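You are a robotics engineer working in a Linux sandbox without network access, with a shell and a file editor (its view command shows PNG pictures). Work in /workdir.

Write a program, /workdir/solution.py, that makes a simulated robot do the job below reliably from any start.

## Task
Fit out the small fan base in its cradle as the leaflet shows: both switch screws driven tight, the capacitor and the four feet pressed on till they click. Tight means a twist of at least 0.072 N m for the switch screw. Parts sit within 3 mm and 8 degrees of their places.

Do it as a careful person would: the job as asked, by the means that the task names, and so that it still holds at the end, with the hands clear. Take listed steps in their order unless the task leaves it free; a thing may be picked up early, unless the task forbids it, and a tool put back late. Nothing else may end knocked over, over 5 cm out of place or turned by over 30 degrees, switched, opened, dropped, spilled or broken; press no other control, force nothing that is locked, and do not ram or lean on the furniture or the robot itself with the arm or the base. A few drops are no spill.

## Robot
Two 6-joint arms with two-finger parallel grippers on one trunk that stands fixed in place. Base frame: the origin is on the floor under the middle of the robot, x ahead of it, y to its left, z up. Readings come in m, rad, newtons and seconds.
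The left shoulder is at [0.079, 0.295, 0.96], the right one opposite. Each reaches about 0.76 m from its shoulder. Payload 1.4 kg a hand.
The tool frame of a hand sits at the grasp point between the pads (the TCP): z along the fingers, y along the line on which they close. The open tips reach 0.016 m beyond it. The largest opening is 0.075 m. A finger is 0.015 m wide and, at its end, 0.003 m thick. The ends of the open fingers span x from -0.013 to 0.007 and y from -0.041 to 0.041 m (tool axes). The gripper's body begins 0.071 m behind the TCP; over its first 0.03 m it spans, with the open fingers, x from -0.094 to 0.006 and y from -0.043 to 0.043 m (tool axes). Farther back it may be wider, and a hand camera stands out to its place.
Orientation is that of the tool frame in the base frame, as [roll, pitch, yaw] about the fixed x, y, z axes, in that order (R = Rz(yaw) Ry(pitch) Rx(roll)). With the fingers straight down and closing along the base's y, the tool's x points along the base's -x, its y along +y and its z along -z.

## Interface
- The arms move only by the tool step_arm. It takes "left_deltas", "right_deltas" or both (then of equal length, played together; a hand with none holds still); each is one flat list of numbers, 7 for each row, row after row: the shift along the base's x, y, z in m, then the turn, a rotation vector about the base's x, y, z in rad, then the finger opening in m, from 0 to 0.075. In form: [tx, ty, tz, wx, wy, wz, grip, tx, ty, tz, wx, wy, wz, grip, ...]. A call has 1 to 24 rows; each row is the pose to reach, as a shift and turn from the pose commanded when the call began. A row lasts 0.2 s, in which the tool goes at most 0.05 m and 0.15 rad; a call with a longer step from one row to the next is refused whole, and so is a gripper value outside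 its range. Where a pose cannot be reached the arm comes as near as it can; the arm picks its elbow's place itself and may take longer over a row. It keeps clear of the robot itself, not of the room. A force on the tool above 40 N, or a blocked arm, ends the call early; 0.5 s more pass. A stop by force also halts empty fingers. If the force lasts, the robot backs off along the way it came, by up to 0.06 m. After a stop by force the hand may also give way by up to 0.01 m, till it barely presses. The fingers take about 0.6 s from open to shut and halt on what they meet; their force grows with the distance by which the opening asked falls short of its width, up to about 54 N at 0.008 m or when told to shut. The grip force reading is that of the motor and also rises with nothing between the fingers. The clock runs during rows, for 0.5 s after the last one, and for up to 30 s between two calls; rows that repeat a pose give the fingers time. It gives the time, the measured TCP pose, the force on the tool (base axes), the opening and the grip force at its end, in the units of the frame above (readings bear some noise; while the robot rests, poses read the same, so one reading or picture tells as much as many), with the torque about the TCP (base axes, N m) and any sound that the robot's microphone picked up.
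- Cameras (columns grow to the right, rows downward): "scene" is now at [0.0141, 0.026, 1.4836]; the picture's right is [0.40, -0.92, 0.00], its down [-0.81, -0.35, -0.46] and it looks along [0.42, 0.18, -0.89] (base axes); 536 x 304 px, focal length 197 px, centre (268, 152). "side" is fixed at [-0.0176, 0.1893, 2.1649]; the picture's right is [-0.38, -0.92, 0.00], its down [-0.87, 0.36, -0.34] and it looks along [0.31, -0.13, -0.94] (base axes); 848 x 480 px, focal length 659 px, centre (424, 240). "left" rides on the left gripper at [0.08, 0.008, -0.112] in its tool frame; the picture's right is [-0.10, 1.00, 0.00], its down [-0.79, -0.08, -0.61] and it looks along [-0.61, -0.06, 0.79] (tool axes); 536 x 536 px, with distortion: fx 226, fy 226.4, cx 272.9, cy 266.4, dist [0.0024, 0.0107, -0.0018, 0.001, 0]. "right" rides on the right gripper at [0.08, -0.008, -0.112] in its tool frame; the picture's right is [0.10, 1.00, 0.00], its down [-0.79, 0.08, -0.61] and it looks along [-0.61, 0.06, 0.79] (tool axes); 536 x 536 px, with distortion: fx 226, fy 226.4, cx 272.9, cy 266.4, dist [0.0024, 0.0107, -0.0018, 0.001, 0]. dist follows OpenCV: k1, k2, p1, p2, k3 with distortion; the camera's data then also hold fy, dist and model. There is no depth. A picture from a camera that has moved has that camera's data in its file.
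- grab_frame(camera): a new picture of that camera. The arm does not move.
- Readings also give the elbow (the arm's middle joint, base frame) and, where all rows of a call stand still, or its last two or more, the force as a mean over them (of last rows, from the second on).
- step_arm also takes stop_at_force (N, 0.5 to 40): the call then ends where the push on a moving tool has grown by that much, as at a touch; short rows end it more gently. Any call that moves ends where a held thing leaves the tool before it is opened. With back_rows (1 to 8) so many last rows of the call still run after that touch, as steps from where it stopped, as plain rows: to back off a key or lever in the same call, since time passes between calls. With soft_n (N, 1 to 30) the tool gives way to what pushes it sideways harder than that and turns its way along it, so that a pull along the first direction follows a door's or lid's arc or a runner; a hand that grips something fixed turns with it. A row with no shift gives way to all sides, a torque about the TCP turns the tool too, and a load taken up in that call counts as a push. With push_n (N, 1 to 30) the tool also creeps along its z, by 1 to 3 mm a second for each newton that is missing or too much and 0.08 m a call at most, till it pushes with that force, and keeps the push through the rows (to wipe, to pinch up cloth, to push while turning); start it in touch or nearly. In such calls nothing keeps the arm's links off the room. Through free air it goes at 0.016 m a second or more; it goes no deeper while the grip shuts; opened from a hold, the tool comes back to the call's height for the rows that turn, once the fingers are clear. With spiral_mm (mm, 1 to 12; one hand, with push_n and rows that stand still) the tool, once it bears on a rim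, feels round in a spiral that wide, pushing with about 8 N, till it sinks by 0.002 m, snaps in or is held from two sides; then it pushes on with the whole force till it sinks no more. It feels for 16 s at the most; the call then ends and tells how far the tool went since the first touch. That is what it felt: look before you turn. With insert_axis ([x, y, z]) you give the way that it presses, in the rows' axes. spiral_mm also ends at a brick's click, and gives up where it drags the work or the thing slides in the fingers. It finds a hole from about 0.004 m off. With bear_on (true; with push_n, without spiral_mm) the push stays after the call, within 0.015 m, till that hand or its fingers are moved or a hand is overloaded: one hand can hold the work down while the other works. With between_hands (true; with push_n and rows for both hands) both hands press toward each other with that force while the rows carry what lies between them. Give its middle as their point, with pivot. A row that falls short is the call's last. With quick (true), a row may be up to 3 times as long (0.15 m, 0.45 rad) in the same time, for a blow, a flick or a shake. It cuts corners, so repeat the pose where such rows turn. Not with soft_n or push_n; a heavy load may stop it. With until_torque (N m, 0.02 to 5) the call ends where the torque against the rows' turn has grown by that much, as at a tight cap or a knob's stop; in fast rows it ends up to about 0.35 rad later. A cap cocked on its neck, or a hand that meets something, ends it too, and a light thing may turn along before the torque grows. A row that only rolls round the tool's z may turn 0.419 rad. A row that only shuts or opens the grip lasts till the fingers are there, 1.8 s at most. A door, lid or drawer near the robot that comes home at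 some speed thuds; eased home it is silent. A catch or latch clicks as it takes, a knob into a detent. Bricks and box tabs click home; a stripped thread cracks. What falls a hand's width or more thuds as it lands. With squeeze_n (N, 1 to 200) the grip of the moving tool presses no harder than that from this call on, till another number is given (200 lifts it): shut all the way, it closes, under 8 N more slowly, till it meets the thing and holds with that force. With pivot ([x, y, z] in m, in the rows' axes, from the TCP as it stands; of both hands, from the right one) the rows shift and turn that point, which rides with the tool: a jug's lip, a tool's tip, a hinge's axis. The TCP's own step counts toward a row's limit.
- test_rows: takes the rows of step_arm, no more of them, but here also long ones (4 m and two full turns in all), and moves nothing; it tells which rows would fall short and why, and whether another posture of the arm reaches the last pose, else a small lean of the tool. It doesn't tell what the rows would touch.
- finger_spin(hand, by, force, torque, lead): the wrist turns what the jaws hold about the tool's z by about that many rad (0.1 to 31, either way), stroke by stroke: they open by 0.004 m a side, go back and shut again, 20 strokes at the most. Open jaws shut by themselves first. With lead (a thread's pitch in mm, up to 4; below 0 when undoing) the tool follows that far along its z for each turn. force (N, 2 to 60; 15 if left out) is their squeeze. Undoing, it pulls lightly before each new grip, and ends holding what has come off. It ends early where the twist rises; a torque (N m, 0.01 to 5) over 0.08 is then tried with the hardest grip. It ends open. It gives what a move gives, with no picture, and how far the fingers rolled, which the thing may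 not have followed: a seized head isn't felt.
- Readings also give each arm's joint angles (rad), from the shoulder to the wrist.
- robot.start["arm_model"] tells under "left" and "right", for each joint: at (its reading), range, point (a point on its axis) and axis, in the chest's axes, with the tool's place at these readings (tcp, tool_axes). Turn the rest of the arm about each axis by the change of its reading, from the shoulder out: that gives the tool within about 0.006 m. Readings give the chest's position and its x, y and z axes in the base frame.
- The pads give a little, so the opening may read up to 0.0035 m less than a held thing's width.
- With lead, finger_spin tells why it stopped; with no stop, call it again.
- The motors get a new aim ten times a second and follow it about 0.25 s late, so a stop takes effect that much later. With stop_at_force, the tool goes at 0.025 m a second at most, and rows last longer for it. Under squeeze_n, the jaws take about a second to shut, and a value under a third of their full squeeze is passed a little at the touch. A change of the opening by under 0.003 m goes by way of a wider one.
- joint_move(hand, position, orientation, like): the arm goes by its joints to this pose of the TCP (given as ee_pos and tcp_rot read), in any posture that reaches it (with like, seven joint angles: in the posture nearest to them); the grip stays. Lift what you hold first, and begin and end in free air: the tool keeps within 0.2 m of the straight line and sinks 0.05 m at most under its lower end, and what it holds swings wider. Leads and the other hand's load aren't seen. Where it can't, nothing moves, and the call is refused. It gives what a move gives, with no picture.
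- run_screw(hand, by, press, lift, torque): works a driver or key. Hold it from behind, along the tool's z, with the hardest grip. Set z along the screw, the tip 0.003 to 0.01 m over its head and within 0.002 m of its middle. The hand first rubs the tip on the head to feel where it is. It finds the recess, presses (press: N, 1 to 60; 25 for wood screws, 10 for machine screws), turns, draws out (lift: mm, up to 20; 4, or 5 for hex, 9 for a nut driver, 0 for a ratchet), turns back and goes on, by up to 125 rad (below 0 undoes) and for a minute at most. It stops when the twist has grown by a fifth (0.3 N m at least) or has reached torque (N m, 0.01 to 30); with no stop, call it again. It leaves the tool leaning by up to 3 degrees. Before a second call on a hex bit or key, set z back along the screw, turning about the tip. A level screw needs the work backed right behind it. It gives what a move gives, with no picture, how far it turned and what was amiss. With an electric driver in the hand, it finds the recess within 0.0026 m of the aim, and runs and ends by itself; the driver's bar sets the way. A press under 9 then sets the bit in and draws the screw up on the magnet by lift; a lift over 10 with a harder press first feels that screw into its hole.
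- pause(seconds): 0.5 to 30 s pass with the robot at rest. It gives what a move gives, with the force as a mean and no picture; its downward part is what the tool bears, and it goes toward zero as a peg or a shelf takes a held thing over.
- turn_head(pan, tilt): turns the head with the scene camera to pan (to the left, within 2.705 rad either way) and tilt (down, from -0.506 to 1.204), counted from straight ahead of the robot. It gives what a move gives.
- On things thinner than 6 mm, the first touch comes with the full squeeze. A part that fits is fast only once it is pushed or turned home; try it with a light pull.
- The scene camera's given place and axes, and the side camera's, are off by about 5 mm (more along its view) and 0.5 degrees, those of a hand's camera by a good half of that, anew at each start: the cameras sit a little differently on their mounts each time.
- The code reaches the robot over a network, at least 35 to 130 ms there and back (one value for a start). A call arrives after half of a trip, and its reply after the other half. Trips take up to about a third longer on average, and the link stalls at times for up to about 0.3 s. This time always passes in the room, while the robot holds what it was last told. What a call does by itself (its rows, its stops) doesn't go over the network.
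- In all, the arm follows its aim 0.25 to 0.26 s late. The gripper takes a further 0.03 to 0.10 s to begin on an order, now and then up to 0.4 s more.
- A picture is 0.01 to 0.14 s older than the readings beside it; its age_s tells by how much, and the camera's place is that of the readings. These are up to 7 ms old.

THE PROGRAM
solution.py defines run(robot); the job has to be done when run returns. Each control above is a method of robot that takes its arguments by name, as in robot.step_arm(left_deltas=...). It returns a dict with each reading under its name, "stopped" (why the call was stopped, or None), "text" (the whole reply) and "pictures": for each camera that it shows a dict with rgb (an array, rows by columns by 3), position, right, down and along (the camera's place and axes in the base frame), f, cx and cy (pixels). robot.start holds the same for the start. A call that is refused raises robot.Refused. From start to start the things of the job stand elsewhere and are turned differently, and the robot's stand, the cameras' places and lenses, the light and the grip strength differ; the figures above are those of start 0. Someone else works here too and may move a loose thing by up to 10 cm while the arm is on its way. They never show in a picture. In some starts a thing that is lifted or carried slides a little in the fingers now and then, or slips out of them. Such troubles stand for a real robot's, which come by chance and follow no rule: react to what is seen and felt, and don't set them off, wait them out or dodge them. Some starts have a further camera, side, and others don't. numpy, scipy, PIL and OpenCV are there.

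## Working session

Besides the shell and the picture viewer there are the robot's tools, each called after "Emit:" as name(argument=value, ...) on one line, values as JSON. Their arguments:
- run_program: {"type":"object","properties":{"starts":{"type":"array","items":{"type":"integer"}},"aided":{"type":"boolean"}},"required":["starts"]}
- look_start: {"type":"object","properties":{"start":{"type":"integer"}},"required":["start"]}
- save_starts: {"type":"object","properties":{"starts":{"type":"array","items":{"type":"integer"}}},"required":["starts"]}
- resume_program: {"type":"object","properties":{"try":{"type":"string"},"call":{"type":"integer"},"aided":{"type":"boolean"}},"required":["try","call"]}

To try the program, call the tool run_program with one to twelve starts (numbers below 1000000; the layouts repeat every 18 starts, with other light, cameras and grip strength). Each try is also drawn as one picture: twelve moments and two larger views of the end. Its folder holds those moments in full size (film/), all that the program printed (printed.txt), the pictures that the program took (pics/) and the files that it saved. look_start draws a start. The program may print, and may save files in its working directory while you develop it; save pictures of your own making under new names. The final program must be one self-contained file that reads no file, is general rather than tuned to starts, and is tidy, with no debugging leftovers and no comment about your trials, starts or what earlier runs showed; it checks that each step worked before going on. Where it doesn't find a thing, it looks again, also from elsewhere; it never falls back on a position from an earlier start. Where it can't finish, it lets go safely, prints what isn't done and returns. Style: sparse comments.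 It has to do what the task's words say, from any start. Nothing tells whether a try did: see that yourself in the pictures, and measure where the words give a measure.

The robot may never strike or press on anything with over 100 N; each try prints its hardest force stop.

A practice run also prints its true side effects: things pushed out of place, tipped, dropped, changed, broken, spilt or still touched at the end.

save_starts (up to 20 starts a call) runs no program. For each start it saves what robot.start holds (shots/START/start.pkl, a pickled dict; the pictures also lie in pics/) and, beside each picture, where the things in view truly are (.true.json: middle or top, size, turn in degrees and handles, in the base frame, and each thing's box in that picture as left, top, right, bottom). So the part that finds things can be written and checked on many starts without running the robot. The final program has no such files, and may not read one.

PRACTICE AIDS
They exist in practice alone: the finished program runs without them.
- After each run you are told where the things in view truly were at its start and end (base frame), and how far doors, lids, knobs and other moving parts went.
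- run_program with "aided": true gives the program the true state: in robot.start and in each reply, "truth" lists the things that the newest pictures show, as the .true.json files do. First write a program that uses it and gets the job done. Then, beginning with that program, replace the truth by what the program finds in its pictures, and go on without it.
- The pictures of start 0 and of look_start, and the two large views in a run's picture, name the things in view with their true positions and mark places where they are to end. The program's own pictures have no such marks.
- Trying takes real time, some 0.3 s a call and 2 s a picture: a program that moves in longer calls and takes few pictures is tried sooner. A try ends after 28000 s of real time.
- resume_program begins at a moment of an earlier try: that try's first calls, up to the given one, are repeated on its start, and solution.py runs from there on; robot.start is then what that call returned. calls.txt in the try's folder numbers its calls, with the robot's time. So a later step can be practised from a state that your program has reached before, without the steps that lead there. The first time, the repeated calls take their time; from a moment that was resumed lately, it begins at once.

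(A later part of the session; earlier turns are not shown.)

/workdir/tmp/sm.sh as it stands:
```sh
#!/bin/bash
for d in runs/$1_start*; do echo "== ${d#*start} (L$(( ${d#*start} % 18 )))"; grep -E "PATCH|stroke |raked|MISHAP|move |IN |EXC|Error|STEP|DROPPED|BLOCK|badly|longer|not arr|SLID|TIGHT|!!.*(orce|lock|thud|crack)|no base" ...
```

Emit:
run_program(starts=[108,109,111,112,113,114,115,116,119,121,123,124], aided=true)

```text
start 108: the program ran to its end; ended at 835 s after 577 calls; force stops 0; side effects: none; picture: runs/032_start108/film.png
truly, at the start (base frame, m): red piano key middle [0.424, 0.286, 0.753], turned 80.0 degrees; white piano key middle [0.444, 0.33, 0.753], turned -173.0 degrees; yellow piano key middle [0.444, -0.005, 0.753], turned 131.0 degrees; blue piano key middle [0.397, 0.219, 0.753], turned 142.0 degrees; piano switch middle [0.426, 0.114, 0.751], turned -80.0 degrees; ballast weight middle [0.42, -0.194, 0.749], turned -70.0 degrees; terminal block middle [0.381, -0.06, 0.747], turned 44.0 degrees; cord grommet middle [0.408, 0.442, 0.748], turned 180.0 degrees; vented base plate middle [0.572, 0.422, 0.758], turned -69.0 degrees; switch screw middle [0.642, 0.002, 0.748], turned -19.0 degrees; run capacitor middle [0.36, 0.036, 0.753], turned -83.0 degrees; push-in foot middle [0.652, -0.081, 0.752], turned 26.0 degrees; push-in foot middle [0.405, -0.139, 0.752], turned 92.0 degrees; push-in foot middle [0.445, -0.14, 0.752], turned 106.0 degrees; push-in foot middle [0.45, -0.088, 0.752], turned 71.0 degrees; rocker switch middle [0.42, -0.468, 0.755], turned -95.0 degrees
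truly, at the end (base frame, m): red piano key middle [0.424, 0.286, 0.753], turned 80.0 degrees; white piano key middle [0.444, 0.33, 0.753], turned -173.0 degrees; yellow piano key middle [0.444, -0.005, 0.753], turned 131.0 degrees; blue piano key middle [0.397, 0.219, 0.753], turned 142.0 degrees; piano switch middle [0.53, 0.14, 0.804], turned -90.0 degrees; ballast weight middle [0.42, -0.194, 0.749], turned -70.0 degrees; terminal block middle [0.381, -0.06, 0.747], turned 44.0 degrees; cord grommet middle [0.408, 0.442, 0.748], turned 180.0 degrees; vented base plate middle [0.572, 0.422, 0.758], turned -69.0 degrees; run capacitor middle [0.36, 0.036, 0.753], turned -83.0 degrees; push-in foot middle [0.652, -0.081, 0.752], turned 26.0 degrees; push-in foot middle [0.405, -0.139, 0.752], turned 92.0 degrees; push-in foot middle [0.445, -0.14, 0.752], turned 106.0 degrees; push-in foot middle [0.45, -0.088, 0.752], turned 71.0 degrees; motor rotor middle [0.44, 0.67, 0.805], turned -90.0 degrees; brass thumb nut middle [0.405, 0.575, 0.745], turned -95.0 degrees
calls 577 pics 241 t 834.8 cpu 93 MB 201

start 109: the program ran to its end; ended at 1115 s after 952 calls; force stops 0; side effects: none; picture: runs/032_start109/film.png
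truly, at the start (base frame, m): red piano key middle [0.413, 0.35, 0.753], turned 64.0 degrees; white piano key middle [0.422, 0.197, 0.753], turned 118.0 degrees; yellow piano key middle [0.571, 0.272, 0.753], turned -116.0 degrees; blue piano key middle [0.363, 0.134, 0.753], turned -63.0 degrees; piano switch middle [0.394, 0.075, 0.751], turned -174.0 degrees; ballast weight middle [0.379, -0.046, 0.749], turned -136.0 degrees; terminal block middle [0.522, -0.189, 0.747], turned 178.0 degrees; cord grommet middle [0.661, 0.269, 0.748], turned 14.0 degrees; vented base plate middle [0.546, 0.43, 0.757], turned 102.0 degrees; switch screw middle [0.432, -0.037, 0.748], turned -21.0 degrees; switch screw middle [0.357, -0.161, 0.748], turned -177.0 degrees; run capacitor middle [0.651, -0.05, 0.753], turned -106.0 degrees; push-in foot middle [0.376, 0.289, 0.752], turned 122.0 degrees; push-in foot middle [0.425, -0.131, 0.752], turned 118.0 degrees; push-in foot middle [0.433, -0.201, 0.752], turned 71.0 degrees; push-in foot middle [0.453, 0.018, 0.752], turned -120.0 degrees
truly, at the end (base frame, m): red piano key middle [0.413, 0.35, 0.753], turned 64.0 degrees; white piano key middle [0.422, 0.197, 0.753], turned 118.0 degrees; yellow piano key middle [0.571, 0.272, 0.753], turned -116.0 degrees; blue piano key middle [0.363, 0.134, 0.753], turned -63.0 degrees; piano switch middle [0.53, 0.141, 0.804], turned -90.0 degrees; ballast weight middle [0.379, -0.046, 0.749], turned -136.0 degrees; terminal block middle [0.522, -0.189, 0.747], turned 178.0 degrees; cord grommet middle [0.638, 0.14, 0.809], turned 90.0 degrees; vented base plate middle [0.546, 0.43, 0.757], turned 102.0 degrees; run capacitor middle [0.651, -0.05, 0.753], turned -106.0 degrees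; push-in foot middle [0.376, 0.289, 0.752], turned 122.0 degrees; push-in foot middle [0.425, -0.131, 0.752], turned 118.0 degrees; push-in foot middle [0.433, -0.201, 0.752], turned 71.0 degrees; push-in foot middle [0.453, 0.018, 0.752], turned -120.0 degrees; motor rotor middle [0.44, 0.67, 0.805], turned -90.0 degrees; rocker switch middle [0.42, -0.468, 0.755], turned -95.0 degrees
calls 952 pics 377 t 1115.1 cpu 72 MB 217

start 111: the program ran to its end; ended at 1352 s after 806 calls; force stops 2, the hardest at 40 N; side effects: mo block tipped; mo rotor tipped; mo rotor was pushed out of place; mo block was pushed out of place; picture: runs/032_start111/film.png
truly, at the start (base frame, m): red piano key middle [0.298, 0.251, 0.753], turned 95.0 degrees; white piano key middle [0.307, 0.197, 0.753], turned -82.0 degrees; yellow piano key middle [0.325, -0.027, 0.753], turned -177.0 degrees; blue piano key middle [0.32, 0.146, 0.753], turned 89.0 degrees; piano switch middle [0.392, 0.007, 0.751], turned -81.0 degrees; ballast weight middle [0.599, -0.039, 0.749], turned -23.0 degrees; terminal block middle [0.38, -0.174, 0.747], turned 23.0 degrees; cord grommet middle [0.317, 0.407, 0.748], turned -38.0 degrees; vented base plate middle [0.493, 0.448, 0.755], turned 123.0 degrees; switch screw middle [0.324, -0.189, 0.748], turned 158.0 degrees; switch screw middle [0.542, -0.041, 0.748], turned -126.0 degrees; run capacitor middle [0.333, -0.114, 0.753], turned -46.0 degrees; push-in foot middle [0.618, 0.076, 0.752], turned 57.0 degrees; push-in foot middle [0.607, -0.105, 0.752], turned -174.0 degrees; push-in foot middle [0.318, 0.039, 0.752], turned -156.0 degrees; push-in foot middle [0.468, -0.194, 0.752], turned 149.0 degrees
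truly, at the end (base frame, m): red piano key middle [0.298, 0.251, 0.753], turned 95.0 degrees; white piano key middle [0.307, 0.197, 0.753], turned -82.0 degrees; yellow piano key middle [0.319, -0.03, 0.753], turned -176.0 degrees; blue piano key middle [0.32, 0.146, 0.753], turned 89.0 degrees; piano switch middle [0.392, 0.007, 0.751], turned -81.0 degrees; ballast weight middle [0.599, -0.039, 0.749], turned -23.0 degrees; terminal block middle [0.38, -0.174, 0.747], turned 23.0 degrees; cord grommet middle [0.317, 0.407, 0.748], turned -38.0 degrees; vented base plate middle [0.599, 0.304, 0.808], turned 150.0 degrees; run capacitor middle [0.333, -0.114, 0.753], turned -46.0 degrees; push-in foot middle [0.63, 0.088, 0.75], turned 134.0 degrees; push-in foot middle [0.453, 0.177, 0.762], turned -2.0 degrees; push-in foot middle [0.513, 0.284, 0.749], turned -72.0 degrees; push-in foot middle [0.468, -0.194, 0.752], turned 149.0 degrees; leaflet middle [0.793, 0.127, 0.873], turned -93.0 degrees; parts block middle [0.479, -0.085, 0.75], turned -90.0 degrees
calls 807 pics 326 t 1351.5 cpu 330 MB 239

start 112: the program ran to its end; ended at 729 s after 564 calls; force stops 0; side effects: fb shell tipped; fb driver block was pushed out of place; picture: runs/032_start112/film.png
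truly, at the start (base frame, m): red piano key middle [0.646, 0.252, 0.753], turned 4.0 degrees; white piano key middle [0.42, 0.396, 0.753], turned -124.0 degrees; yellow piano key middle [0.631, 0.076, 0.753], turned 22.0 degrees; blue piano key middle [0.296, 0.191, 0.753], turned -41.0 degrees; piano switch middle [0.392, 0.127, 0.751], turned 84.0 degrees; ballast weight middle [0.561, -0.06, 0.749], turned -170.0 degrees; terminal block middle [0.361, -0.157, 0.747], turned -112.0 degrees; cord grommet middle [0.315, 0.372, 0.748], turned -44.0 degrees; vented base plate middle [0.553, 0.364, 0.758], turned 1.0 degrees; switch screw middle [0.388, -0.224, 0.748], turned -117.0 degrees; switch screw middle [0.313, -0.138, 0.748], turned 140.0 degrees; run capacitor middle [0.389, -0.071, 0.753], turned -11.0 degrees; push-in foot middle [0.385, -0.016, 0.752], turned -21.0 degrees; push-in foot middle [0.305, 0.071, 0.752], turned 106.0 degrees; push-in foot middle [0.595, 0.007, 0.752], turned -16.0 degrees; push-in foot middle [0.635, 0.016, 0.752], turned 102.0 degrees
truly, at the end (base frame, m): red piano key middle [0.52, 0.41, 0.79], turned 100.0 degrees; white piano key middle [0.42, 0.396, 0.753], turned -124.0 degrees; yellow piano key middle [0.513, 0.453, 0.786], turned 100.0 degrees; blue piano key middle [0.296, 0.191, 0.753], turned -41.0 degrees; piano switch middle [0.515, 0.439, 0.763], turned 100.0 degrees; ballast weight middle [0.545, 0.005, 0.749], turned -180.0 degrees; terminal block middle [0.361, -0.157, 0.747], turned -112.0 degrees; cord grommet middle [0.315, 0.372, 0.748], turned -44.0 degrees; vented base plate middle [0.56, 0.417, 0.758], turned 16.0 degrees; run capacitor middle [0.383, -0.072, 0.753], turned -13.0 degrees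; push-in foot middle [0.385, -0.016, 0.752], turned -21.0 degrees; push-in foot middle [0.595, 0.007, 0.752], turned -16.0 degrees; push-in foot middle [0.635, 0.016, 0.752], turned 102.0 degrees; motor rotor middle [0.39, 0.67, 0.805], turned -90.0 degrees; rocker switch middle [0.37, -0.468, 0.755], turned -95.0 degrees; brass thumb nut middle [0.355, 0.575, 0.745], turned -95.0 degrees
calls 564 pics 233 t 729.5 cpu 64 MB 220

start 113: the program ran to its end; ended at 1351 s after 1154 calls; force stops 0; side effects: fb driver is still touched; picture: runs/032_start113/film.png
truly, at the start (base frame, m): red piano key middle [0.506, 0.254, 0.753], turned 124.0 degrees; white piano key middle [0.49, 0.091, 0.753], turned 10.0 degrees; yellow piano key middle [0.49, 0.342, 0.753], turned 132.0 degrees; blue piano key middle [0.413, 0.096, 0.753], turned 68.0 degrees; piano switch middle [0.456, -0.043, 0.751], turned -93.0 degrees; ballast weight middle [0.672, -0.138, 0.749], turned 15.0 degrees; terminal block middle [0.739, -0.114, 0.747], turned 70.0 degrees; cord grommet middle [0.575, 0.178, 0.748], turned -82.0 degrees; vented base plate middle [0.631, 0.324, 0.757], turned -104.0 degrees; switch screw middle [0.503, -0.053, 0.748], turned -37.0 degrees; switch screw middle [0.409, -0.004, 0.748], turned 78.0 degrees; run capacitor middle [0.469, -0.198, 0.753], turned -96.0 degrees; push-in foot middle [0.423, -0.166, 0.752], turned 76.0 degrees; push-in foot middle [0.489, -0.317, 0.752], turned 5.0 degrees; push-in foot middle [0.434, -0.296, 0.752], turned -3.0 degrees; push-in foot middle [0.525, -0.264, 0.752], turned -104.0 degrees
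truly, at the end (base frame, m): red piano key middle [0.506, 0.254, 0.753], turned 124.0 degrees; white piano key middle [0.49, 0.091, 0.753], turned 10.0 degrees; yellow piano key middle [0.49, 0.342, 0.753], turned 132.0 degrees; blue piano key middle [0.413, 0.096, 0.753], turned 68.0 degrees; piano switch middle [0.581, 0.041, 0.804], turned 90.0 degrees; ballast weight middle [0.653, -0.157, 0.749], turned 54.0 degrees; terminal block middle [0.621, 0.049, 0.786], turned -90.0 degrees; cord grommet middle [0.575, 0.178, 0.748], turned -82.0 degrees; vented base plate middle [0.631, 0.324, 0.757], turned -104.0 degrees; switch screw middle [0.582, 0.102, 0.792], turned 12.0 degrees; run capacitor middle [0.469, -0.198, 0.753], turned -96.0 degrees; push-in foot middle [0.423, -0.166, 0.752], turned 76.0 degrees; push-in foot middle [0.489, -0.317, 0.752], turned 5.0 degrees; push-in foot middle [0.525, -0.264, 0.752], turned -104.0 degrees; yellow cross screwdriver middle [0.58, 0.1, 0.866], turned -32.0 degrees; small fan base middle [0.615, 0.041, 0.787], turned -90.0 degrees
calls 1156 pics 462 t 1351.0 cpu 113 MB 221

start 114: the program ran to its end; ended at 1355 s after 1311 calls; force stops 0; side effects: fb screw0 is still touched; picture: runs/032_start114/film.png
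truly, at the start (base frame, m): red piano key middle [0.33, 0.33, 0.753], turned 94.0 degrees; white piano key middle [0.387, 0.284, 0.753], turned 12.0 degrees; yellow piano key middle [0.395, -0.018, 0.753], turned -93.0 degrees; blue piano key middle [0.621, 0.332, 0.753], turned 20.0 degrees; piano switch middle [0.369, 0.44, 0.751], turned 83.0 degrees; ballast weight middle [0.402, -0.11, 0.749], turned -96.0 degrees; terminal block middle [0.482, -0.132, 0.747], turned -21.0 degrees; cord grommet middle [0.392, 0.214, 0.748], turned 76.0 degrees; vented base plate middle [0.554, 0.496, 0.755], turned 95.0 degrees; switch screw middle [0.542, -0.064, 0.748], turned 177.0 degrees; run capacitor middle [0.331, -0.047, 0.753], turned 36.0 degrees; push-in foot middle [0.296, 0.275, 0.752], turned -99.0 degrees; push-in foot middle [0.328, -0.197, 0.752], turned -99.0 degrees; push-in foot middle [0.367, 0.142, 0.752], turned 110.0 degrees; push-in foot middle [0.556, 0.029, 0.752], turned -19.0 degrees; parts block middle [0.48, -0.035, 0.75], turned -90.0 degrees
truly, at the end (base frame, m): red piano key middle [0.33, 0.33, 0.753], turned 94.0 degrees; white piano key middle [0.387, 0.284, 0.753], turned 12.0 degrees; yellow piano key middle [0.395, -0.018, 0.753], turned -93.0 degrees; blue piano key middle [0.621, 0.332, 0.753], turned 20.0 degrees; piano switch middle [0.357, -0.109, 0.751], turned 79.0 degrees; ballast weight middle [0.402, -0.11, 0.749], turned -96.0 degrees; terminal block middle [0.482, -0.132, 0.747], turned -21.0 degrees; cord grommet middle [0.392, 0.214, 0.748], turned 76.0 degrees; vented base plate middle [0.554, 0.496, 0.755], turned 95.0 degrees; switch screw middle [0.366, 0.082, 0.813], turned 166.0 degrees; run capacitor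 middle [0.33, -0.042, 0.753], turned 32.0 degrees; push-in foot middle [0.296, 0.275, 0.752], turned -99.0 degrees; push-in foot middle [0.341, -0.19, 0.75], turned -34.0 degrees; push-in foot middle [0.367, 0.142, 0.752], turned 110.0 degrees; push-in foot middle [0.556, 0.029, 0.752], turned -19.0 degrees; parts block middle [0.48, -0.035, 0.75], turned -90.0 degrees
calls 1312 pics 626 t 1355.3 cpu 123 MB 211

start 115: the program ran to its end; ended at 1350 s after 1076 calls; force stops 1, the hardest at 40 N; side effects: fb foot3 on the floor; fb foot1 is still touched; picture: runs/032_start115/film.png
truly, at the start (base frame, m): red piano key middle [0.48, 0.19, 0.753], turned 59.0 degrees; white piano key middle [0.496, 0.32, 0.753], turned 17.0 degrees; yellow piano key middle [0.405, 0.006, 0.753], turned -47.0 degrees; blue piano key middle [0.406, 0.376, 0.753], turned -66.0 degrees; piano switch middle [0.457, 0.027, 0.751], turned -84.0 degrees; ballast weight middle [0.692, -0.054, 0.749], turned -2.0 degrees; terminal block middle [0.511, -0.066, 0.747], turned 55.0 degrees; cord grommet middle [0.433, 0.176, 0.748], turned -18.0 degrees; vented base plate middle [0.633, 0.397, 0.758], turned -104.0 degrees; switch screw middle [0.38, 0.117, 0.748], turned -125.0 degrees; switch screw middle [0.397, -0.04, 0.748], turned -150.0 degrees; run capacitor middle [0.472, -0.219, 0.753], turned 81.0 degrees; push-in foot middle [0.456, -0.082, 0.752], turned -31.0 degrees; push-in foot middle [0.739, -0.009, 0.752], turned 105.0 degrees; push-in foot middle [0.684, -0.013, 0.748], turned 56.0 degrees; push-in foot middle [0.683, -0.175, 0.75], turned 119.0 degrees
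truly, at the end (base frame, m): red piano key middle [0.48, 0.19, 0.753], turned 59.0 degrees; white piano key middle [0.496, 0.32, 0.753], turned 17.0 degrees; yellow piano key middle [0.405, 0.006, 0.753], turned -47.0 degrees; blue piano key middle [0.406, 0.376, 0.753], turned -66.0 degrees; piano switch middle [0.393, -0.097, 0.755], turned -90.0 degrees; ballast weight middle [0.687, -0.056, 0.749], turned 2.0 degrees; terminal block middle [0.512, -0.066, 0.747], turned 55.0 degrees; cord grommet middle [0.433, 0.176, 0.748], turned -18.0 degrees; vented base plate middle [0.615, 0.141, 0.823], turned -90.0 degrees; run capacitor middle [0.472, -0.219, 0.753], turned 81.0 degrees; push-in foot middle [0.671, 0.221, 0.82], turned -48.0 degrees; push-in foot middle [0.562, 0.22, 0.834], turned 133.0 degrees; push-in foot middle [0.671, 0.059, 0.82], turned -68.0 degrees; push-in foot middle [0.594, 0.655, 0.01], turned 27.0 degrees; small fan base middle [0.615, 0.14, 0.787], turned -90.0 degrees; plate rest middle [0.625, 0.365, 0.746], turned -90.0 degrees
calls 1077 pics 466 t 1350.2 cpu 174 MB 218

start 116: the program ran to its end; ended at 1030 s after 796 calls; force stops 0; side effects: none; picture: runs/032_start116/film.png
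truly, at the start (base frame, m): red piano key middle [0.436, 0.052, 0.753], turned -31.0 degrees; white piano key middle [0.438, 0.113, 0.753], turned -21.0 degrees; yellow piano key middle [0.355, 0.331, 0.753], turned 119.0 degrees; blue piano key middle [0.383, 0.388, 0.753], turned 147.0 degrees; piano switch middle [0.341, -0.003, 0.751], turned 88.0 degrees; ballast weight middle [0.652, -0.031, 0.749], turned 127.0 degrees; terminal block middle [0.375, -0.162, 0.747], turned -101.0 degrees; cord grommet middle [0.389, 0.226, 0.748], turned 75.0 degrees; vented base plate middle [0.614, 0.36, 0.758], turned 97.0 degrees; switch screw middle [0.344, 0.145, 0.748], turned -144.0 degrees; switch screw middle [0.405, -0.145, 0.743], turned -23.0 degrees; run capacitor middle [0.438, -0.044, 0.753], turned -46.0 degrees; push-in foot middle [0.419, -0.256, 0.752], turned -16.0 degrees; push-in foot middle [0.403, 0.182, 0.752], turned 167.0 degrees; push-in foot middle [0.387, 0.062, 0.752], turned -152.0 degrees; push-in foot middle [0.596, -0.018, 0.752], turned 77.0 degrees
truly, at the end (base frame, m): red piano key middle [0.436, 0.052, 0.753], turned -31.0 degrees; white piano key middle [0.438, 0.113, 0.753], turned -21.0 degrees; yellow piano key middle [0.355, 0.331, 0.753], turned 119.0 degrees; blue piano key middle [0.383, 0.388, 0.753], turned 147.0 degrees; piano switch middle [0.531, 0.14, 0.804], turned -90.0 degrees; ballast weight middle [0.583, 0.195, 0.788], turned -90.0 degrees; terminal block middle [0.375, -0.162, 0.747], turned -101.0 degrees; cord grommet middle [0.389, 0.226, 0.748], turned 75.0 degrees; vented base plate middle [0.614, 0.36, 0.758], turned 97.0 degrees; run capacitor middle [0.438, -0.044, 0.753], turned -46.0 degrees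; push-in foot middle [0.419, -0.256, 0.752], turned -16.0 degrees; push-in foot middle [0.403, 0.182, 0.752], turned 167.0 degrees; push-in foot middle [0.387, 0.062, 0.752], turned -152.0 degrees; push-in foot middle [0.596, -0.018, 0.752], turned 77.0 degrees; rocker switch middle [0.42, -0.468, 0.755], turned -95.0 degrees; motor rotor middle [0.44, 0.67, 0.805], turned -90.0 degrees
calls 796 pics 301 t 1029.7 cpu 52 MB 221

start 119: the program ran to its end; ended at 952 s after 784 calls; force stops 0; side effects: fb foot2 is still touched; picture: runs/032_start119/film.png
truly, at the start (base frame, m): red piano key middle [0.641, 0.281, 0.753], turned 89.0 degrees; white piano key middle [0.33, 0.476, 0.753], turned 23.0 degrees; yellow piano key middle [0.341, 0.428, 0.753], turned 144.0 degrees; blue piano key middle [0.363, 0.275, 0.753], turned 158.0 degrees; piano switch middle [0.37, 0.118, 0.751], turned -95.0 degrees; ballast weight middle [0.57, 0.002, 0.749], turned -65.0 degrees; terminal block middle [0.55, -0.16, 0.747], turned -52.0 degrees; cord grommet middle [0.391, 0.338, 0.748], turned -83.0 degrees; vented base plate middle [0.528, 0.45, 0.758], turned 107.0 degrees; switch screw middle [0.291, 0.157, 0.748], turned 52.0 degrees; switch screw middle [0.381, -0.15, 0.748], turned -51.0 degrees; run capacitor middle [0.325, -0.142, 0.753], turned -152.0 degrees; push-in foot middle [0.391, -0.037, 0.752], turned -99.0 degrees; push-in foot middle [0.333, -0.04, 0.752], turned -26.0 degrees; push-in foot middle [0.636, 0.178, 0.752], turned 145.0 degrees; push-in foot middle [0.456, -0.138, 0.752], turned -110.0 degrees
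truly, at the end (base frame, m): red piano key middle [0.641, 0.281, 0.753], turned 89.0 degrees; white piano key middle [0.329, 0.475, 0.753], turned 24.0 degrees; yellow piano key middle [0.341, 0.428, 0.753], turned 144.0 degrees; blue piano key middle [0.363, 0.275, 0.753], turned 158.0 degrees; piano switch middle [0.464, 0.05, 0.75], turned -1.0 degrees; ballast weight middle [0.57, 0.002, 0.749], turned -65.0 degrees; terminal block middle [0.55, -0.16, 0.747], turned -52.0 degrees; cord grommet middle [0.391, 0.338, 0.748], turned -83.0 degrees; vented base plate middle [0.515, 0.191, 0.823], turned -90.0 degrees; switch screw middle [0.291, 0.157, 0.748], turned 52.0 degrees; run capacitor middle [0.325, -0.142, 0.753], turned -152.0 degrees; push-in foot middle [0.571, 0.272, 0.82], turned -54.0 degrees; push-in foot middle [0.57, 0.11, 0.82], turned 168.0 degrees; push-in foot middle [0.053, 0.084, 0.15], turned -173.0 degrees; push-in foot middle [0.458, 0.11, 0.82], turned 142.0 degrees; brass thumb nut middle [0.355, 0.625, 0.745], turned -95.0 degrees
calls 784 pics 336 t 952.4 cpu 146 MB 209

start 121: the program ran to its end; ended at 1352 s after 1092 calls; force stops 6, the hardest at 40 N; side effects: none; picture: runs/032_start121/film.png
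truly, at the start (base frame, m): red piano key middle [0.466, 0.442, 0.753], turned -52.0 degrees; white piano key middle [0.483, 0.17, 0.753], turned 56.0 degrees; yellow piano key middle [0.713, 0.278, 0.753], turned -75.0 degrees; blue piano key middle [0.547, 0.276, 0.753], turned -44.0 degrees; piano switch middle [0.474, 0.062, 0.751], turned -86.0 degrees; ballast weight middle [0.721, -0.023, 0.749], turned -72.0 degrees; terminal block middle [0.443, -0.117, 0.747], turned 3.0 degrees; cord grommet middle [0.466, 0.382, 0.748], turned 26.0 degrees; vented base plate middle [0.608, 0.396, 0.758], turned 8.0 degrees; switch screw middle [0.533, -0.201, 0.748], turned -90.0 degrees; run capacitor middle [0.381, 0.168, 0.753], turned 44.0 degrees; push-in foot middle [0.491, 0.256, 0.752], turned 46.0 degrees; push-in foot middle [0.667, -0.015, 0.752], turned -26.0 degrees; push-in foot middle [0.453, -0.157, 0.752], turned -151.0 degrees; push-in foot middle [0.405, 0.019, 0.752], turned -19.0 degrees; fuse base middle [0.47, -0.405, 0.753], turned -92.0 degrees
truly, at the end (base frame, m): red piano key middle [0.466, 0.442, 0.753], turned -52.0 degrees; white piano key middle [0.483, 0.17, 0.753], turned 56.0 degrees; yellow piano key middle [0.641, 0.296, 0.753], turned -103.0 degrees; blue piano key middle [0.547, 0.276, 0.753], turned -44.0 degrees; piano switch middle [0.391, -0.088, 0.751], turned 61.0 degrees; ballast weight middle [0.721, -0.023, 0.749], turned -72.0 degrees; terminal block middle [0.443, -0.117, 0.747], turned 3.0 degrees; cord grommet middle [0.466, 0.382, 0.748], turned 26.0 degrees; vented base plate middle [0.608, 0.396, 0.758], turned 8.0 degrees; run capacitor middle [0.381, 0.168, 0.753], turned 44.0 degrees; push-in foot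 middle [0.491, 0.256, 0.752], turned 46.0 degrees; push-in foot middle [0.667, -0.015, 0.752], turned -26.0 degrees; push-in foot middle [0.453, -0.157, 0.752], turned -151.0 degrees; push-in foot middle [0.419, 0.022, 0.748], turned -86.0 degrees; brass thumb nut middle [0.455, 0.575, 0.745], turned -95.0 degrees; motor rotor middle [0.49, 0.67, 0.805], turned -90.0 degrees
calls 1093 pics 439 t 1351.6 cpu 163 MB 250

start 123: the program ran to its end; ended at 1351 s after 1378 calls; force stops 0; side effects: fb switch on the floor; fb screw1 is still touched; picture: runs/032_start123/film.png
truly, at the start (base frame, m): red piano key middle [0.396, 0.071, 0.753], turned -163.0 degrees; white piano key middle [0.389, 0.308, 0.753], turned 48.0 degrees; yellow piano key middle [0.397, -0.015, 0.753], turned 110.0 degrees; blue piano key middle [0.38, 0.368, 0.753], turned -143.0 degrees; piano switch middle [0.401, 0.154, 0.751], turned -20.0 degrees; ballast weight middle [0.685, 0.12, 0.749], turned -80.0 degrees; terminal block middle [0.428, -0.097, 0.747], turned -90.0 degrees; cord grommet middle [0.449, 0.323, 0.748], turned -32.0 degrees; vented base plate middle [0.589, 0.382, 0.758], turned 171.0 degrees; switch screw middle [0.495, -0.193, 0.748], turned -154.0 degrees; switch screw middle [0.344, -0.045, 0.748], turned 35.0 degrees; run capacitor middle [0.396, -0.186, 0.753], turned 15.0 degrees; push-in foot middle [0.654, -0.07, 0.752], turned -162.0 degrees; push-in foot middle [0.543, -0.205, 0.752], turned -117.0 degrees; push-in foot middle [0.438, 0.071, 0.752], turned -132.0 degrees; push-in foot middle [0.61, -0.025, 0.752], turned -28.0 degrees
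truly, at the end (base frame, m): red piano key middle [0.396, 0.071, 0.753], turned -163.0 degrees; white piano key middle [0.389, 0.308, 0.753], turned 48.0 degrees; yellow piano key middle [0.397, -0.015, 0.753], turned 110.0 degrees; blue piano key middle [0.38, 0.368, 0.753], turned -143.0 degrees; ballast weight middle [0.699, 0.071, 0.749], turned -74.0 degrees; terminal block middle [0.428, -0.097, 0.747], turned -90.0 degrees; cord grommet middle [0.449, 0.323, 0.748], turned -32.0 degrees; vented base plate middle [0.589, 0.382, 0.758], turned 171.0 degrees; switch screw middle [0.532, 0.203, 0.801], turned 95.0 degrees; run capacitor middle [0.396, -0.186, 0.753], turned 15.0 degrees; push-in foot middle [0.654, -0.07, 0.752], turned -162.0 degrees; push-in foot middle [0.543, -0.205, 0.752], turned -117.0 degrees; push-in foot middle [0.438, 0.071, 0.752], turned -132.0 degrees; push-in foot middle [0.61, -0.025, 0.752], turned -28.0 degrees; small fan base middle [0.566, 0.14, 0.787], turned -90.0 degrees; plate rest middle [0.595, 0.391, 0.746], turned -99.0 degrees
calls 1379 pics 665 t 1350.7 cpu 121 MB 218

start 124: the program ran to its end; ended at 1136 s after 918 calls; force stops 0; side effects: fb switch on the floor; picture: runs/032_start124/film.png
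truly, at the start (base frame, m): red piano key middle [0.623, -0.05, 0.753], turned 161.0 degrees; white piano key middle [0.395, 0.244, 0.753], turned 128.0 degrees; yellow piano key middle [0.408, -0.12, 0.753], turned -40.0 degrees; blue piano key middle [0.329, 0.243, 0.753], turned 7.0 degrees; piano switch middle [0.368, -0.017, 0.751], turned 98.0 degrees; ballast weight middle [0.593, -0.16, 0.749], turned 0.0 degrees; terminal block middle [0.399, -0.217, 0.747], turned 90.0 degrees; cord grommet middle [0.444, 0.185, 0.748], turned 42.0 degrees; vented base plate middle [0.533, 0.35, 0.755], turned 82.0 degrees; switch screw middle [0.297, 0.08, 0.748], turned -16.0 degrees; run capacitor middle [0.299, 0.004, 0.753], turned -117.0 degrees; push-in foot middle [0.313, -0.08, 0.752], turned -96.0 degrees; push-in foot middle [0.401, -0.295, 0.752], turned 150.0 degrees; push-in foot middle [0.338, -0.334, 0.752], turned -114.0 degrees; push-in foot middle [0.569, -0.097, 0.752], turned 73.0 degrees; parts block middle [0.48, -0.185, 0.75], turned -90.0 degrees
truly, at the end (base frame, m): red piano key middle [0.622, -0.051, 0.753], turned 160.0 degrees; white piano key middle [0.395, 0.244, 0.753], turned 128.0 degrees; yellow piano key middle [0.405, -0.124, 0.753], turned -42.0 degrees; blue piano key middle [0.329, 0.243, 0.753], turned 7.0 degrees; piano switch middle [-0.044, -0.584, 0.011], turned 75.0 degrees; ballast weight middle [0.593, -0.16, 0.749], turned 0.0 degrees; terminal block middle [0.399, -0.217, 0.747], turned 90.0 degrees; cord grommet middle [0.444, 0.185, 0.748], turned 42.0 degrees; vented base plate middle [0.533, 0.35, 0.755], turned 82.0 degrees; run capacitor middle [0.299, 0.004, 0.753], turned -117.0 degrees; push-in foot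 middle [0.329, -0.074, 0.75], turned -113.0 degrees; push-in foot middle [0.401, -0.295, 0.752], turned 150.0 degrees; push-in foot middle [0.338, -0.334, 0.752], turned -114.0 degrees; push-in foot middle [0.569, -0.097, 0.752], turned 73.0 degrees; motor rotor middle [0.39, 0.57, 0.805], turned -90.0 degrees; black bearing cap middle [0.305, 0.58, 0.745], turned -93.0 degrees
calls 918 pics 424 t 1135.6 cpu 105 MB 228
```

```bash
cd /workdir; tmp/sm.sh 032
```

```text
== 108 (L0)
48 stroke screw right -4.1 [-120.1 50. 165. 0. 0.3 0.2 -46.8] ['screw']; 50 grip no longer fits; 60 stroke screw right -4.4 [-120.1 50. -180. 0. 0. 0.3 -46.8] ['screw']; 93 raked screw 1 [ 102.4 -160.1] [ 0.67 -0.02 0.74] [([0.667, -0.018, 0.7; 103 STEP K; 103 move switch left 2.5 tilt 36; 131 IN switch 0; 135 STEP 4; 135 move screw right 12.9 tilt 50 0 0.0; 139 grip no longer fits; 139 move screw right 3.3 tilt 45rough; 141 grip no longer fits; 141 move screw right 13.2 tilt 50 0 0.0; 178 move screw right 17.7 tilt 50 0 0.0; 198 move screw right 5.7 tilt 43rough; 209 move screw right 6.2 tilt 44; 233 move screw right 5.6 tilt 44rough; 280 EXC the screw is not to be found; 280 STEP 5; 280 move screw right 4.4 tilt 42; 335 EXC the screw is not to be found; 335 STEP 6; 576 STEP D; 
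== 109 (L1)
58 stroke grommet left -7.3 [ 150.7 60. -180. 0. 0.7 0. -80.4] ['grommet'; 58 move switch left 3.3 tilt 5 0 0.0; 91 stroke grommet left -7.3 [ 150.7 60. -180. 0. 0.7 0. -80.4] ['grommet'; 136 raked grommet 0 [ 45.5 152.3] [0.61 0.29 0.75] [([0.609, 0.291, 0.748]; 152 STEP K; 152 move grommet left 4.2 tilt 3606666666666666667; 200 IN grommet 1; 204 STEP 10; 204 move switch left 0.3 tilt 12; 239 IN switch 0; 243 STEP 4; 243 move screw left 0.9 tilt 0; 272 move screw left 0.9 tilt 0; 319 IN screw 0; 323 STEP 5; 895 TIGHT 27 down 4.9; 950 STEP G; 
== 111 (L3)
85 PATCH screw [ 27. -181. 8.] -126.0 0 had [(array([-189.8, -331.6, 8. ]; 85 PATCH foot [103. -64. 12.] 57.0 0 had [(array([ 92.1, -245.9, 11.5]), ; 85 STEP K; 85 STEP B; 85 move plate left 0.4 tilt 16; 160 SLID share 0.82 was 0.47 n 188 [ -1.1 -0.2 0.8 -12.5 -5.9 0.6]; 193 IN plate 4; 197 STEP 11; 197 move foot left 1.2 tilt 23; 221 move foot right 9.7 tilt 59rough; 273 move foot right 8.8 tilt 62rough; 286 move foot right 7.9 tilt 65rough; 291 grip no longer fits; 291 move foot right 8.3 tilt 64rough; 293 grip no longer fits; 293 move foot right 8.3 tilt 61rough; 295 grip no longer fits; 295 move foot right 8.9 tilt 63rough; 297 grip no longer fits; 297 move foot right 8.5 tilt 62rough; 299 grip no longer fits; 299 move foot right 9.2 tilt 66rough; 361 move foot right 9.9 tilt 63rough; 363 grip no longer fits; 363 move foot left 20.1 tilt 41rough; 375 move foot right 9.9 tilt 59rough; 379 grip no longer fits; 379 EXC the foot does not go in; 379 STEP 12; 379 move foot right 3.2 tilt 42; 392 move foot right 3.4 tilt 42; 400 move foot right 6.9 tilt 48; 417 move foot right 9.0 tilt 48; 430 move foot right 11.9 tilt 42; 444 move foot right 2.2 tilt 34rough; 485 move foot left 2.1 tilt 30; 497 move foot left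 2.1 tilt 30; 505 move foot left 11.2 tilt 54 2 0.0; 529 move foot left 3.7 tilt 24 1 0.0; 555 move foot left 1.7 tilt 23; 609 IN foot 0; 642 !! step_arm stopped in row 3 (left hand): the force on the tool passed; 694 STEP 13; 694 move foot left 0.3 tilt 12; 743 IN foot 0; 775 !! step_arm stopped in row 3 (left hand): the force on the tool passed; 
== 112 (L4)
59 stroke red key left -5.4 [ 151.6 50. -165. 0. 0.3 0.6 -62.6] ['red key; 86 stroke red key left -5.4 [ 151.6 50. -165. 0. 0.3 0.6 -62.6] ['red key; 126 raked red key 0 [ 69.8 138.2] [0.6 0.26 0.75] [([0.585, 0.279, 0.753],; 126 stroke yellow key left -0.1 [-43.4 30. 0. -25.8 2. 1. -30.4] ['yellow ; 128 not arrived [ 1.4 -68.8 -5.4 -41.6 1.9 1.3]; 131 SLID share 0.81 was 0.45 n 190 [ -0.5 0.3 0. 16.9 56.8 -10.5]; 155 raked yellow key 0 [139.2 -91.6] [0.67 0.03 0.75] [([0.653, 0.05, 0.75; 155 stroke yellow key left -0.7 [-43.4 10. 15. -25.8 1.6 0. -23.7] ['yello; 177 raked yellow key 0 [146.6 -95.3] [0.67 0.02 0.75] [([0.661, 0.046, 0.7; 180 SLID share 0.77 was 0.47 n 213 [-0.5 -0.1 -0.1 0.9 40.9 0.8]; 186 STEP K; 186 move red key left 4.5 tilt 18; 218 SLID share 0.81 was 0.48 n 52 [ 1.7 -0.1 0.4 7. -174.1 -1.5]; 220 IN red key 0; 224 STEP 0; 224 move yellow key right 8.2 tilt 48 0 0.0; 242 move yellow key left 0.4 tilt 18; 271 IN yellow key 0; 275 STEP 2; 275 move switch left 0.3 tilt 12; 296 IN switch 0; 300 STEP 4; 300 move screw left 1.5 tilt 0; 338 IN screw 0; 342 STEP 5; 342 move screw right 2.6 tilt 30; 385 IN screw 0; 389 STEP 6; 543 !! step_arm stopped in row 12 (left hand): the arm was blocked; the co; 543 not arrived [ 6. 32.3 -26.2 18.8 -4. -7.1]; 561 !! step_arm heard: thud; 562 STEP D; 
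== 113 (L5)
54 stroke terminal right -7.7 [ 165. 60. -165. 0. 0.3 0. -86.5] ['termina; 64 stroke terminal right -7.7 [ 165. 60. -165. 0. 0.3 0. -86.5] ['termina; 95 raked terminal 0 [ 71.7 -150.3] [ 0.68 -0.11 0.75] [([0.687, -0.111, 0; 95 stroke terminal right -6.8 [ 180. 40. -165. 0. 1. 0.2 -93.9] ['termina; 135 raked terminal 0 [ 35.7 -160.5] [ 0.65 -0.12 0.75] [([0.651, -0.12, 0.; 150 STEP K; 150 move terminal right 10.3 tilt 36 0 0.0; 186 move terminal left 2.7 tilt 36; 217 IN terminal 0; 221 STEP 8; 221 move switch left 4.6 tilt 42005; 234 move switch right 5.2 tilt 2401; 332 IN switch 3; 336 STEP 4; 336 move screw left 2.7 tilt 24; 344 move screw left 2.7 tilt 30; 366 move screw left 3.1 tilt 36; 378 move screw left 5.0 tilt 16; 434 move screw left 13.4 tilt 4 1 0.0; 460 move screw left 10.1 tilt 32 0 0.0; 500 move screw left 2.7 tilt 24; 559 IN screw 0; 563 STEP 5; 
== 114 (L6)
48 PATCH screw [ 27. -254. 8.] 177.0 0 had [(array([ 29.5, -254. , 8. ]),; 48 PATCH screw [123. -72. 8.] 164.0 0 had [(array([ 29.5, -254. , 8. ]), ; 48 stroke screw right -4.6 [-106.2 50. 165. 0. 0.3 0.2 -51.5] ['screw']; 48 move switch left 3.0 tilt 12 0 0.0; 80 stroke screw right -4.6 [-106.2 50. -180. 8.6 0.1 0.4 -51.5] ['screw']; 122 raked screw 1 [ 108.8 -126.2] [0.63 0.08 0.74] [([0.624, 0.064, 0.743]; 122 stroke screw right -5.4 [-106.2 50. 165. 0. 0.3 0. -57.1] ['screw']; 167 raked screw 1 [ 86.6 -157.7] [0.6 0.04 0.74] [([0.603, 0.034, 0.743], ; 182 STEP K; 182 move switch left 0.8 tilt 12; 225 EXC the switch is not to be found; 225 STEP 4; 225 move screw right 2.5 tilt 24; 233 move screw left 2.3 tilt 30; 452 move screw left 0.6 tilt 6; 661 move screw left 0.6 tilt 6; 867 move screw left 0.6 tilt 6; 1099 move screw left 0.6 tilt 6; 
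== 115 (L7)
58 PATCH screw [-235. -23. 8.] -125.0 0 had [(array([-238.9, -20.4, 8. ]); 58 PATCH screw [-218. -180. 8.] -150.0 0 had [(array([-238.9, -20.4, 8. ]; 58 PATCH foot [ 69. -153. 8.] 56.0 58 had [(array([-158.5, -222. , 12.1]); 58 stroke foot right -4.9 [-90.1 40. 135. 0. 3. 0. -94.3] ['foot']; 75 stroke foot right -4.6 [-90.1 40. 135. 8.6 3.2 0.2 -94.3] ['foot']; 113 raked foot 2 [ 114.2 -165.5] [ 0.72 -0.02 0.75] [([0.729, -0.025, 0.75; 113 stroke foot right -6.3 [-90.1 40. 150. 8.6 1.5 0.2 -97.2] ['foot']; 148 raked foot 0 [ 64.1 -156.7] [ 0.67 -0.02 0.75] [([0.684, -0.013, 0.748; 163 STEP K; 163 STEP B; 163 move plate left 2.2 tilt 29; 193 SLID share 0.85 was 0.30 n 265 [-0.7 0. 1.7 0.4 6.9 -0.2]; 212 IN plate 2; 216 STEP 11; 216 move foot right 6.7 tilt 36 1 0.0; 235 move foot right 10.8 tilt 36 1 0.0; 271 !! step_arm heard: thud; 272 !! step_arm heard: thud; 272 move foot left 1.9 tilt 17; 310 move foot right 3.5 tilt 50rough; 350 !! step_arm stopped in row 3 (right hand): the force on the tool passe; 365 move foot left 2.8 tilt 36; 394 move foot left 4.1 tilt 48; 417 move foot left 4.6 tilt 42; 436 move foot right 4.4 tilt 13 0 0.0; 460 move foot left 2.6 tilt 36; 528 SLID share 0.80 was 0.47 n 66 [ 0.1 -0.2 0.7 -2.6 21.6 1.1]; 591 IN foot 3; 594 STEP 12; 594 move foot right 11.1 tilt 54 0 0.0; 634 move foot left 3.3 tilt 54rough; 679 move foot right 4.3 tilt 48rough; 687 move foot right 8.1 tilt 48; 725 move foot left 3.9 tilt 48; 802 IN foot 1; 805 STEP 13; 805 move foot left 0.3 tilt 12; 913 SLID share 0.79 was 0.49 n 48 [ 0.3 -0.3 -2. 3.8 18.2 0.8]; 1037 move foot left 0.3 tilt 12; 
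== 116 (L8)
57 STEP K; 57 move weight right 6.1 tilt 42 0 0.0; 97 move weight left 1.3 tilt 18; 135 IN weight 0; 139 STEP 9; 139 move switch left 0.3 tilt 12; 182 IN switch 1; 186 STEP 4; 186 move screw left 1.0 tilt 0; 228 IN screw 0; 232 STEP 5; 735 TIGHT 25 down 6.9; 795 STEP G; 
== 119 (L11)
46 stroke foot left -4.5 [-74.3 50. 0. 0. 0. 0.1 -45.9] ['foot']; 63 stroke foot left -4.3 [-74.3 50. 0. 0. 0. 0.3 -45.9] ['foot']; 64 DROPPED; 78 stroke foot left -4.5 [-74.3 50. 0. 0. 0. 0.1 -45.9] ['foot']; 78 stroke foot left -4.5 [-74.3 50. 0. 0. 0. 0.1 -45.9] ['foot']; 78 stroke foot left -4.5 [-74.3 50. 0. 0. 0. 0.1 -45.9] ['foot']; 78 stroke foot left -4.5 [-74.3 50. 0. 0. 0. 0.1 -45.9] ['foot']; 78 stroke foot left -4.5 [-74.3 50. 0. 0. 0. 0.1 -45.9] ['foot']; 78 stroke foot left -4.5 [-74.3 50. 0. 0. 0. 0.1 -45.9] ['foot']; 78 stroke foot left -4.5 [-74.3 50. 0. 0. 0. 0.1 -45.9] ['foot']; 78 stroke foot left -4.5 [-74.3 50. 0. 0. 0. 0.1 -45.9] ['foot']; 78 STEP K; 78 move foot left 2.4 tilt 27rough; 125 !! step_arm heard: thud; 126 !! step_arm heard: thud; 127 not arrived [ 17.2 24.4 -163. 108.7 -18.4 43.3]; 133 STEP B; 133 move plate left 0.5 tilt 6; 164 SLID share 0.88 was 0.51 n 182 [ -0.7 -0. 1.3 -14.5 -6.8 -2.7]; 174 IN plate 1; 178 STEP 11; 178 move foot left 0.5 tilt 18; 219 IN foot 0; 222 STEP 12; 222 move foot left 9.8 tilt 54 2 0.0; 223 not arrived [ 7.6 -130.1 -85.4 192.4 -14.9 -5.1]; 225 not arrived [ 8.6 -129.7 -84.2 186.3 -11.3 -5.7]; 226 move foot left 10.2 tilt 36 2 0.0; 245 move foot left 3.4 tilt 24 1 0.0; 251 move foot left 3.5 tilt 0 1 0.0; 276 move foot left 1.4 tilt 29; 326 IN foot 0; 329 STEP 13; 329 move foot left 0.3 tilt 12; 371 EXC the foot is not to be found; 371 STEP 14; 371 move foot right 1.3 tilt 30; 409 move foot right 2.0 tilt 36; 449 move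 foot right 2.0 tilt 30; 729 not arrived [-23.6 -80.4 2.6 34. -19.9 -36.9]; 731 not arrived [ 2.3 -69.7 -19.6 77.1 -6.9 -0.4]; 741 move foot left 0.3 tilt 12; 780 IN foot 0; 783 STEP 15; 
== 121 (L13)
86 PATCH screw [ -82. -341. 8.] -90.0 0 had [(array([108.3, -49.2, 3.9]),; 86 PATCH capacitor [-234. 28. 13.] 44.0 0 had [(array([-233.9, 29.4, 12.4; 86 PATCH screw [107. -47. 8.] -166.0 0 had [(array([108.3, -49.2, 3.9]), ; 86 stroke yellow key left -7.8 [ 165.9 70. -180. 0. 0. 0. -77.6] ['weight; 103 stroke yellow key left -7.8 [ 165.9 70. -180. 0. 0. 0. -77.6] ['weight; 138 raked yellow key 0 [ 25.9 156.6] [0.64 0.29 0.75] [([0.641, 0.296, 0.7; 138 stroke weight right -7.9 [-119.1 60. -180. 8.6 0.1 0. -80.3] ['weight'; 159 !! step_arm stopped in row 3 (right hand): the force on the tool passe; 167 !! step_arm stopped in row 2 (right hand): the force on the tool passe; 171 !! step_arm stopped in row 3 (right hand): the force on the tool passe; 185 !! step_arm stopped in row 1 (right hand): the force on the tool passe; 188 !! step_arm stopped in row 6 (right hand): the force on the tool passe; 188 move switch left 3.0 tilt 6 0 0.0; 202 move switch left 3.1 tilt 6 0 0.0; 219 move switch right 5.2 tilt 29 0 0.0; 249 move switch left 5.2 tilt 29 0 0.0; 278 move switch left 5.4 tilt 19 0 0.0; 300 stroke weight right -7.9 [-119.1 60. -180. 8.6 0.1 0. -80.3] ['weight'; 300 move switch left 6.1 tilt 29 0 0.0; 324 move switch left 7.2 tilt 25 0 0.0; 456 move switch left 3.0 tilt 12 0 0.0; 541 stroke weight right -7.9 [-119.1 60. -180. 8.6 0.1 0. -80.3] ['weight'; 581 move switch left 3.0 tilt 12 0 0.0; 680 move switch left 3.0 tilt 13 0 0.0; 760 stroke weight right -7.9 [-119.1 60. -180. 8.6 0.1 0. -80.3] ['weight'; 788 move switch left 3.0 tilt 12 0 0.0; 817 move switch left 3.8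 tilt 12 0 0.0; 839 move switch right 5.2 tilt 30 0 0.0; 856 move switch left 5.3 tilt 12 0 0.0; 924 stroke weight right -7.9 [-119.1 60. -180. 8.6 0.1 0. -80.3] ['weight'; 948 move switch right 3.0 tilt 6 0 0.0; 975 move switch left 3.3 tilt 1 0 0.0; 984 !! step_arm stopped in row 3 (left hand): the force on the tool passed; 1063 move switch left 3.0 tilt 13 0 0.0; 1064 not arrived [ 19.7 -25.1 -55.9 8.3 -15.6 -1.5]; 1091 stroke weight right -7.9 [-119.1 60. -180. 8.6 0.1 0. -80.3] ['weight'; 
== 123 (L15)
54 PATCH screw [-221. -185. 8.] 35.0 0 had [(array([-219.8, -186.1, 8. ]); 54 stroke weight left -3.8 [-74.8 50. 0. 0. 0. 0.6 -44.5] ['weight']; 54 move switch left 3.4 tilt 12 0 0.0; 95 stroke weight left -4.0 [-74.8 50. 0. 0. 0. 0.5 -44.5] ['weight']; 161 EXC the weight is not to be found; 162 !! step_arm heard: thud, thud; 162 STEP K; 162 EXC a weight is not to be found; 162 STEP 9; 162 EXC a switch is not to be found; 162 STEP 4; 162 move screw left 1.7 tilt 0; 171 move screw left 0.6 tilt 6; 357 move screw left 0.6 tilt 6; 557 move screw left 0.6 tilt 6; 761 move screw left 0.6 tilt 6; 962 move screw left 0.6 tilt 6; 1181 move screw left 0.6 tilt 6; 
== 124 (L16)
56 stroke screw right -4.9 [-89.7 50. 165. 0. 0.3 0.2 -55.2] ['screw']; 69 stroke screw right -4.9 [-89.7 50. 165. 0. 0.3 0.2 -55.2] ['screw']; 142 EXC the screw is not to be found; 144 !! step_arm heard: thud, thud; 144 STEP K; 144 EXC a switch is not to be found; 144 STEP 4; 144 EXC a screw is not to be found; 144 STEP 5; 144 move screw right 1.0 tilt 0; 159 move screw right 8.4 tilt 38; 418 move screw right 1.0 tilt 0; 687 move screw right 1.0 tilt 0; 739 EXC the screw is not to be found; 739 STEP 6; 917 STEP D; 
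```

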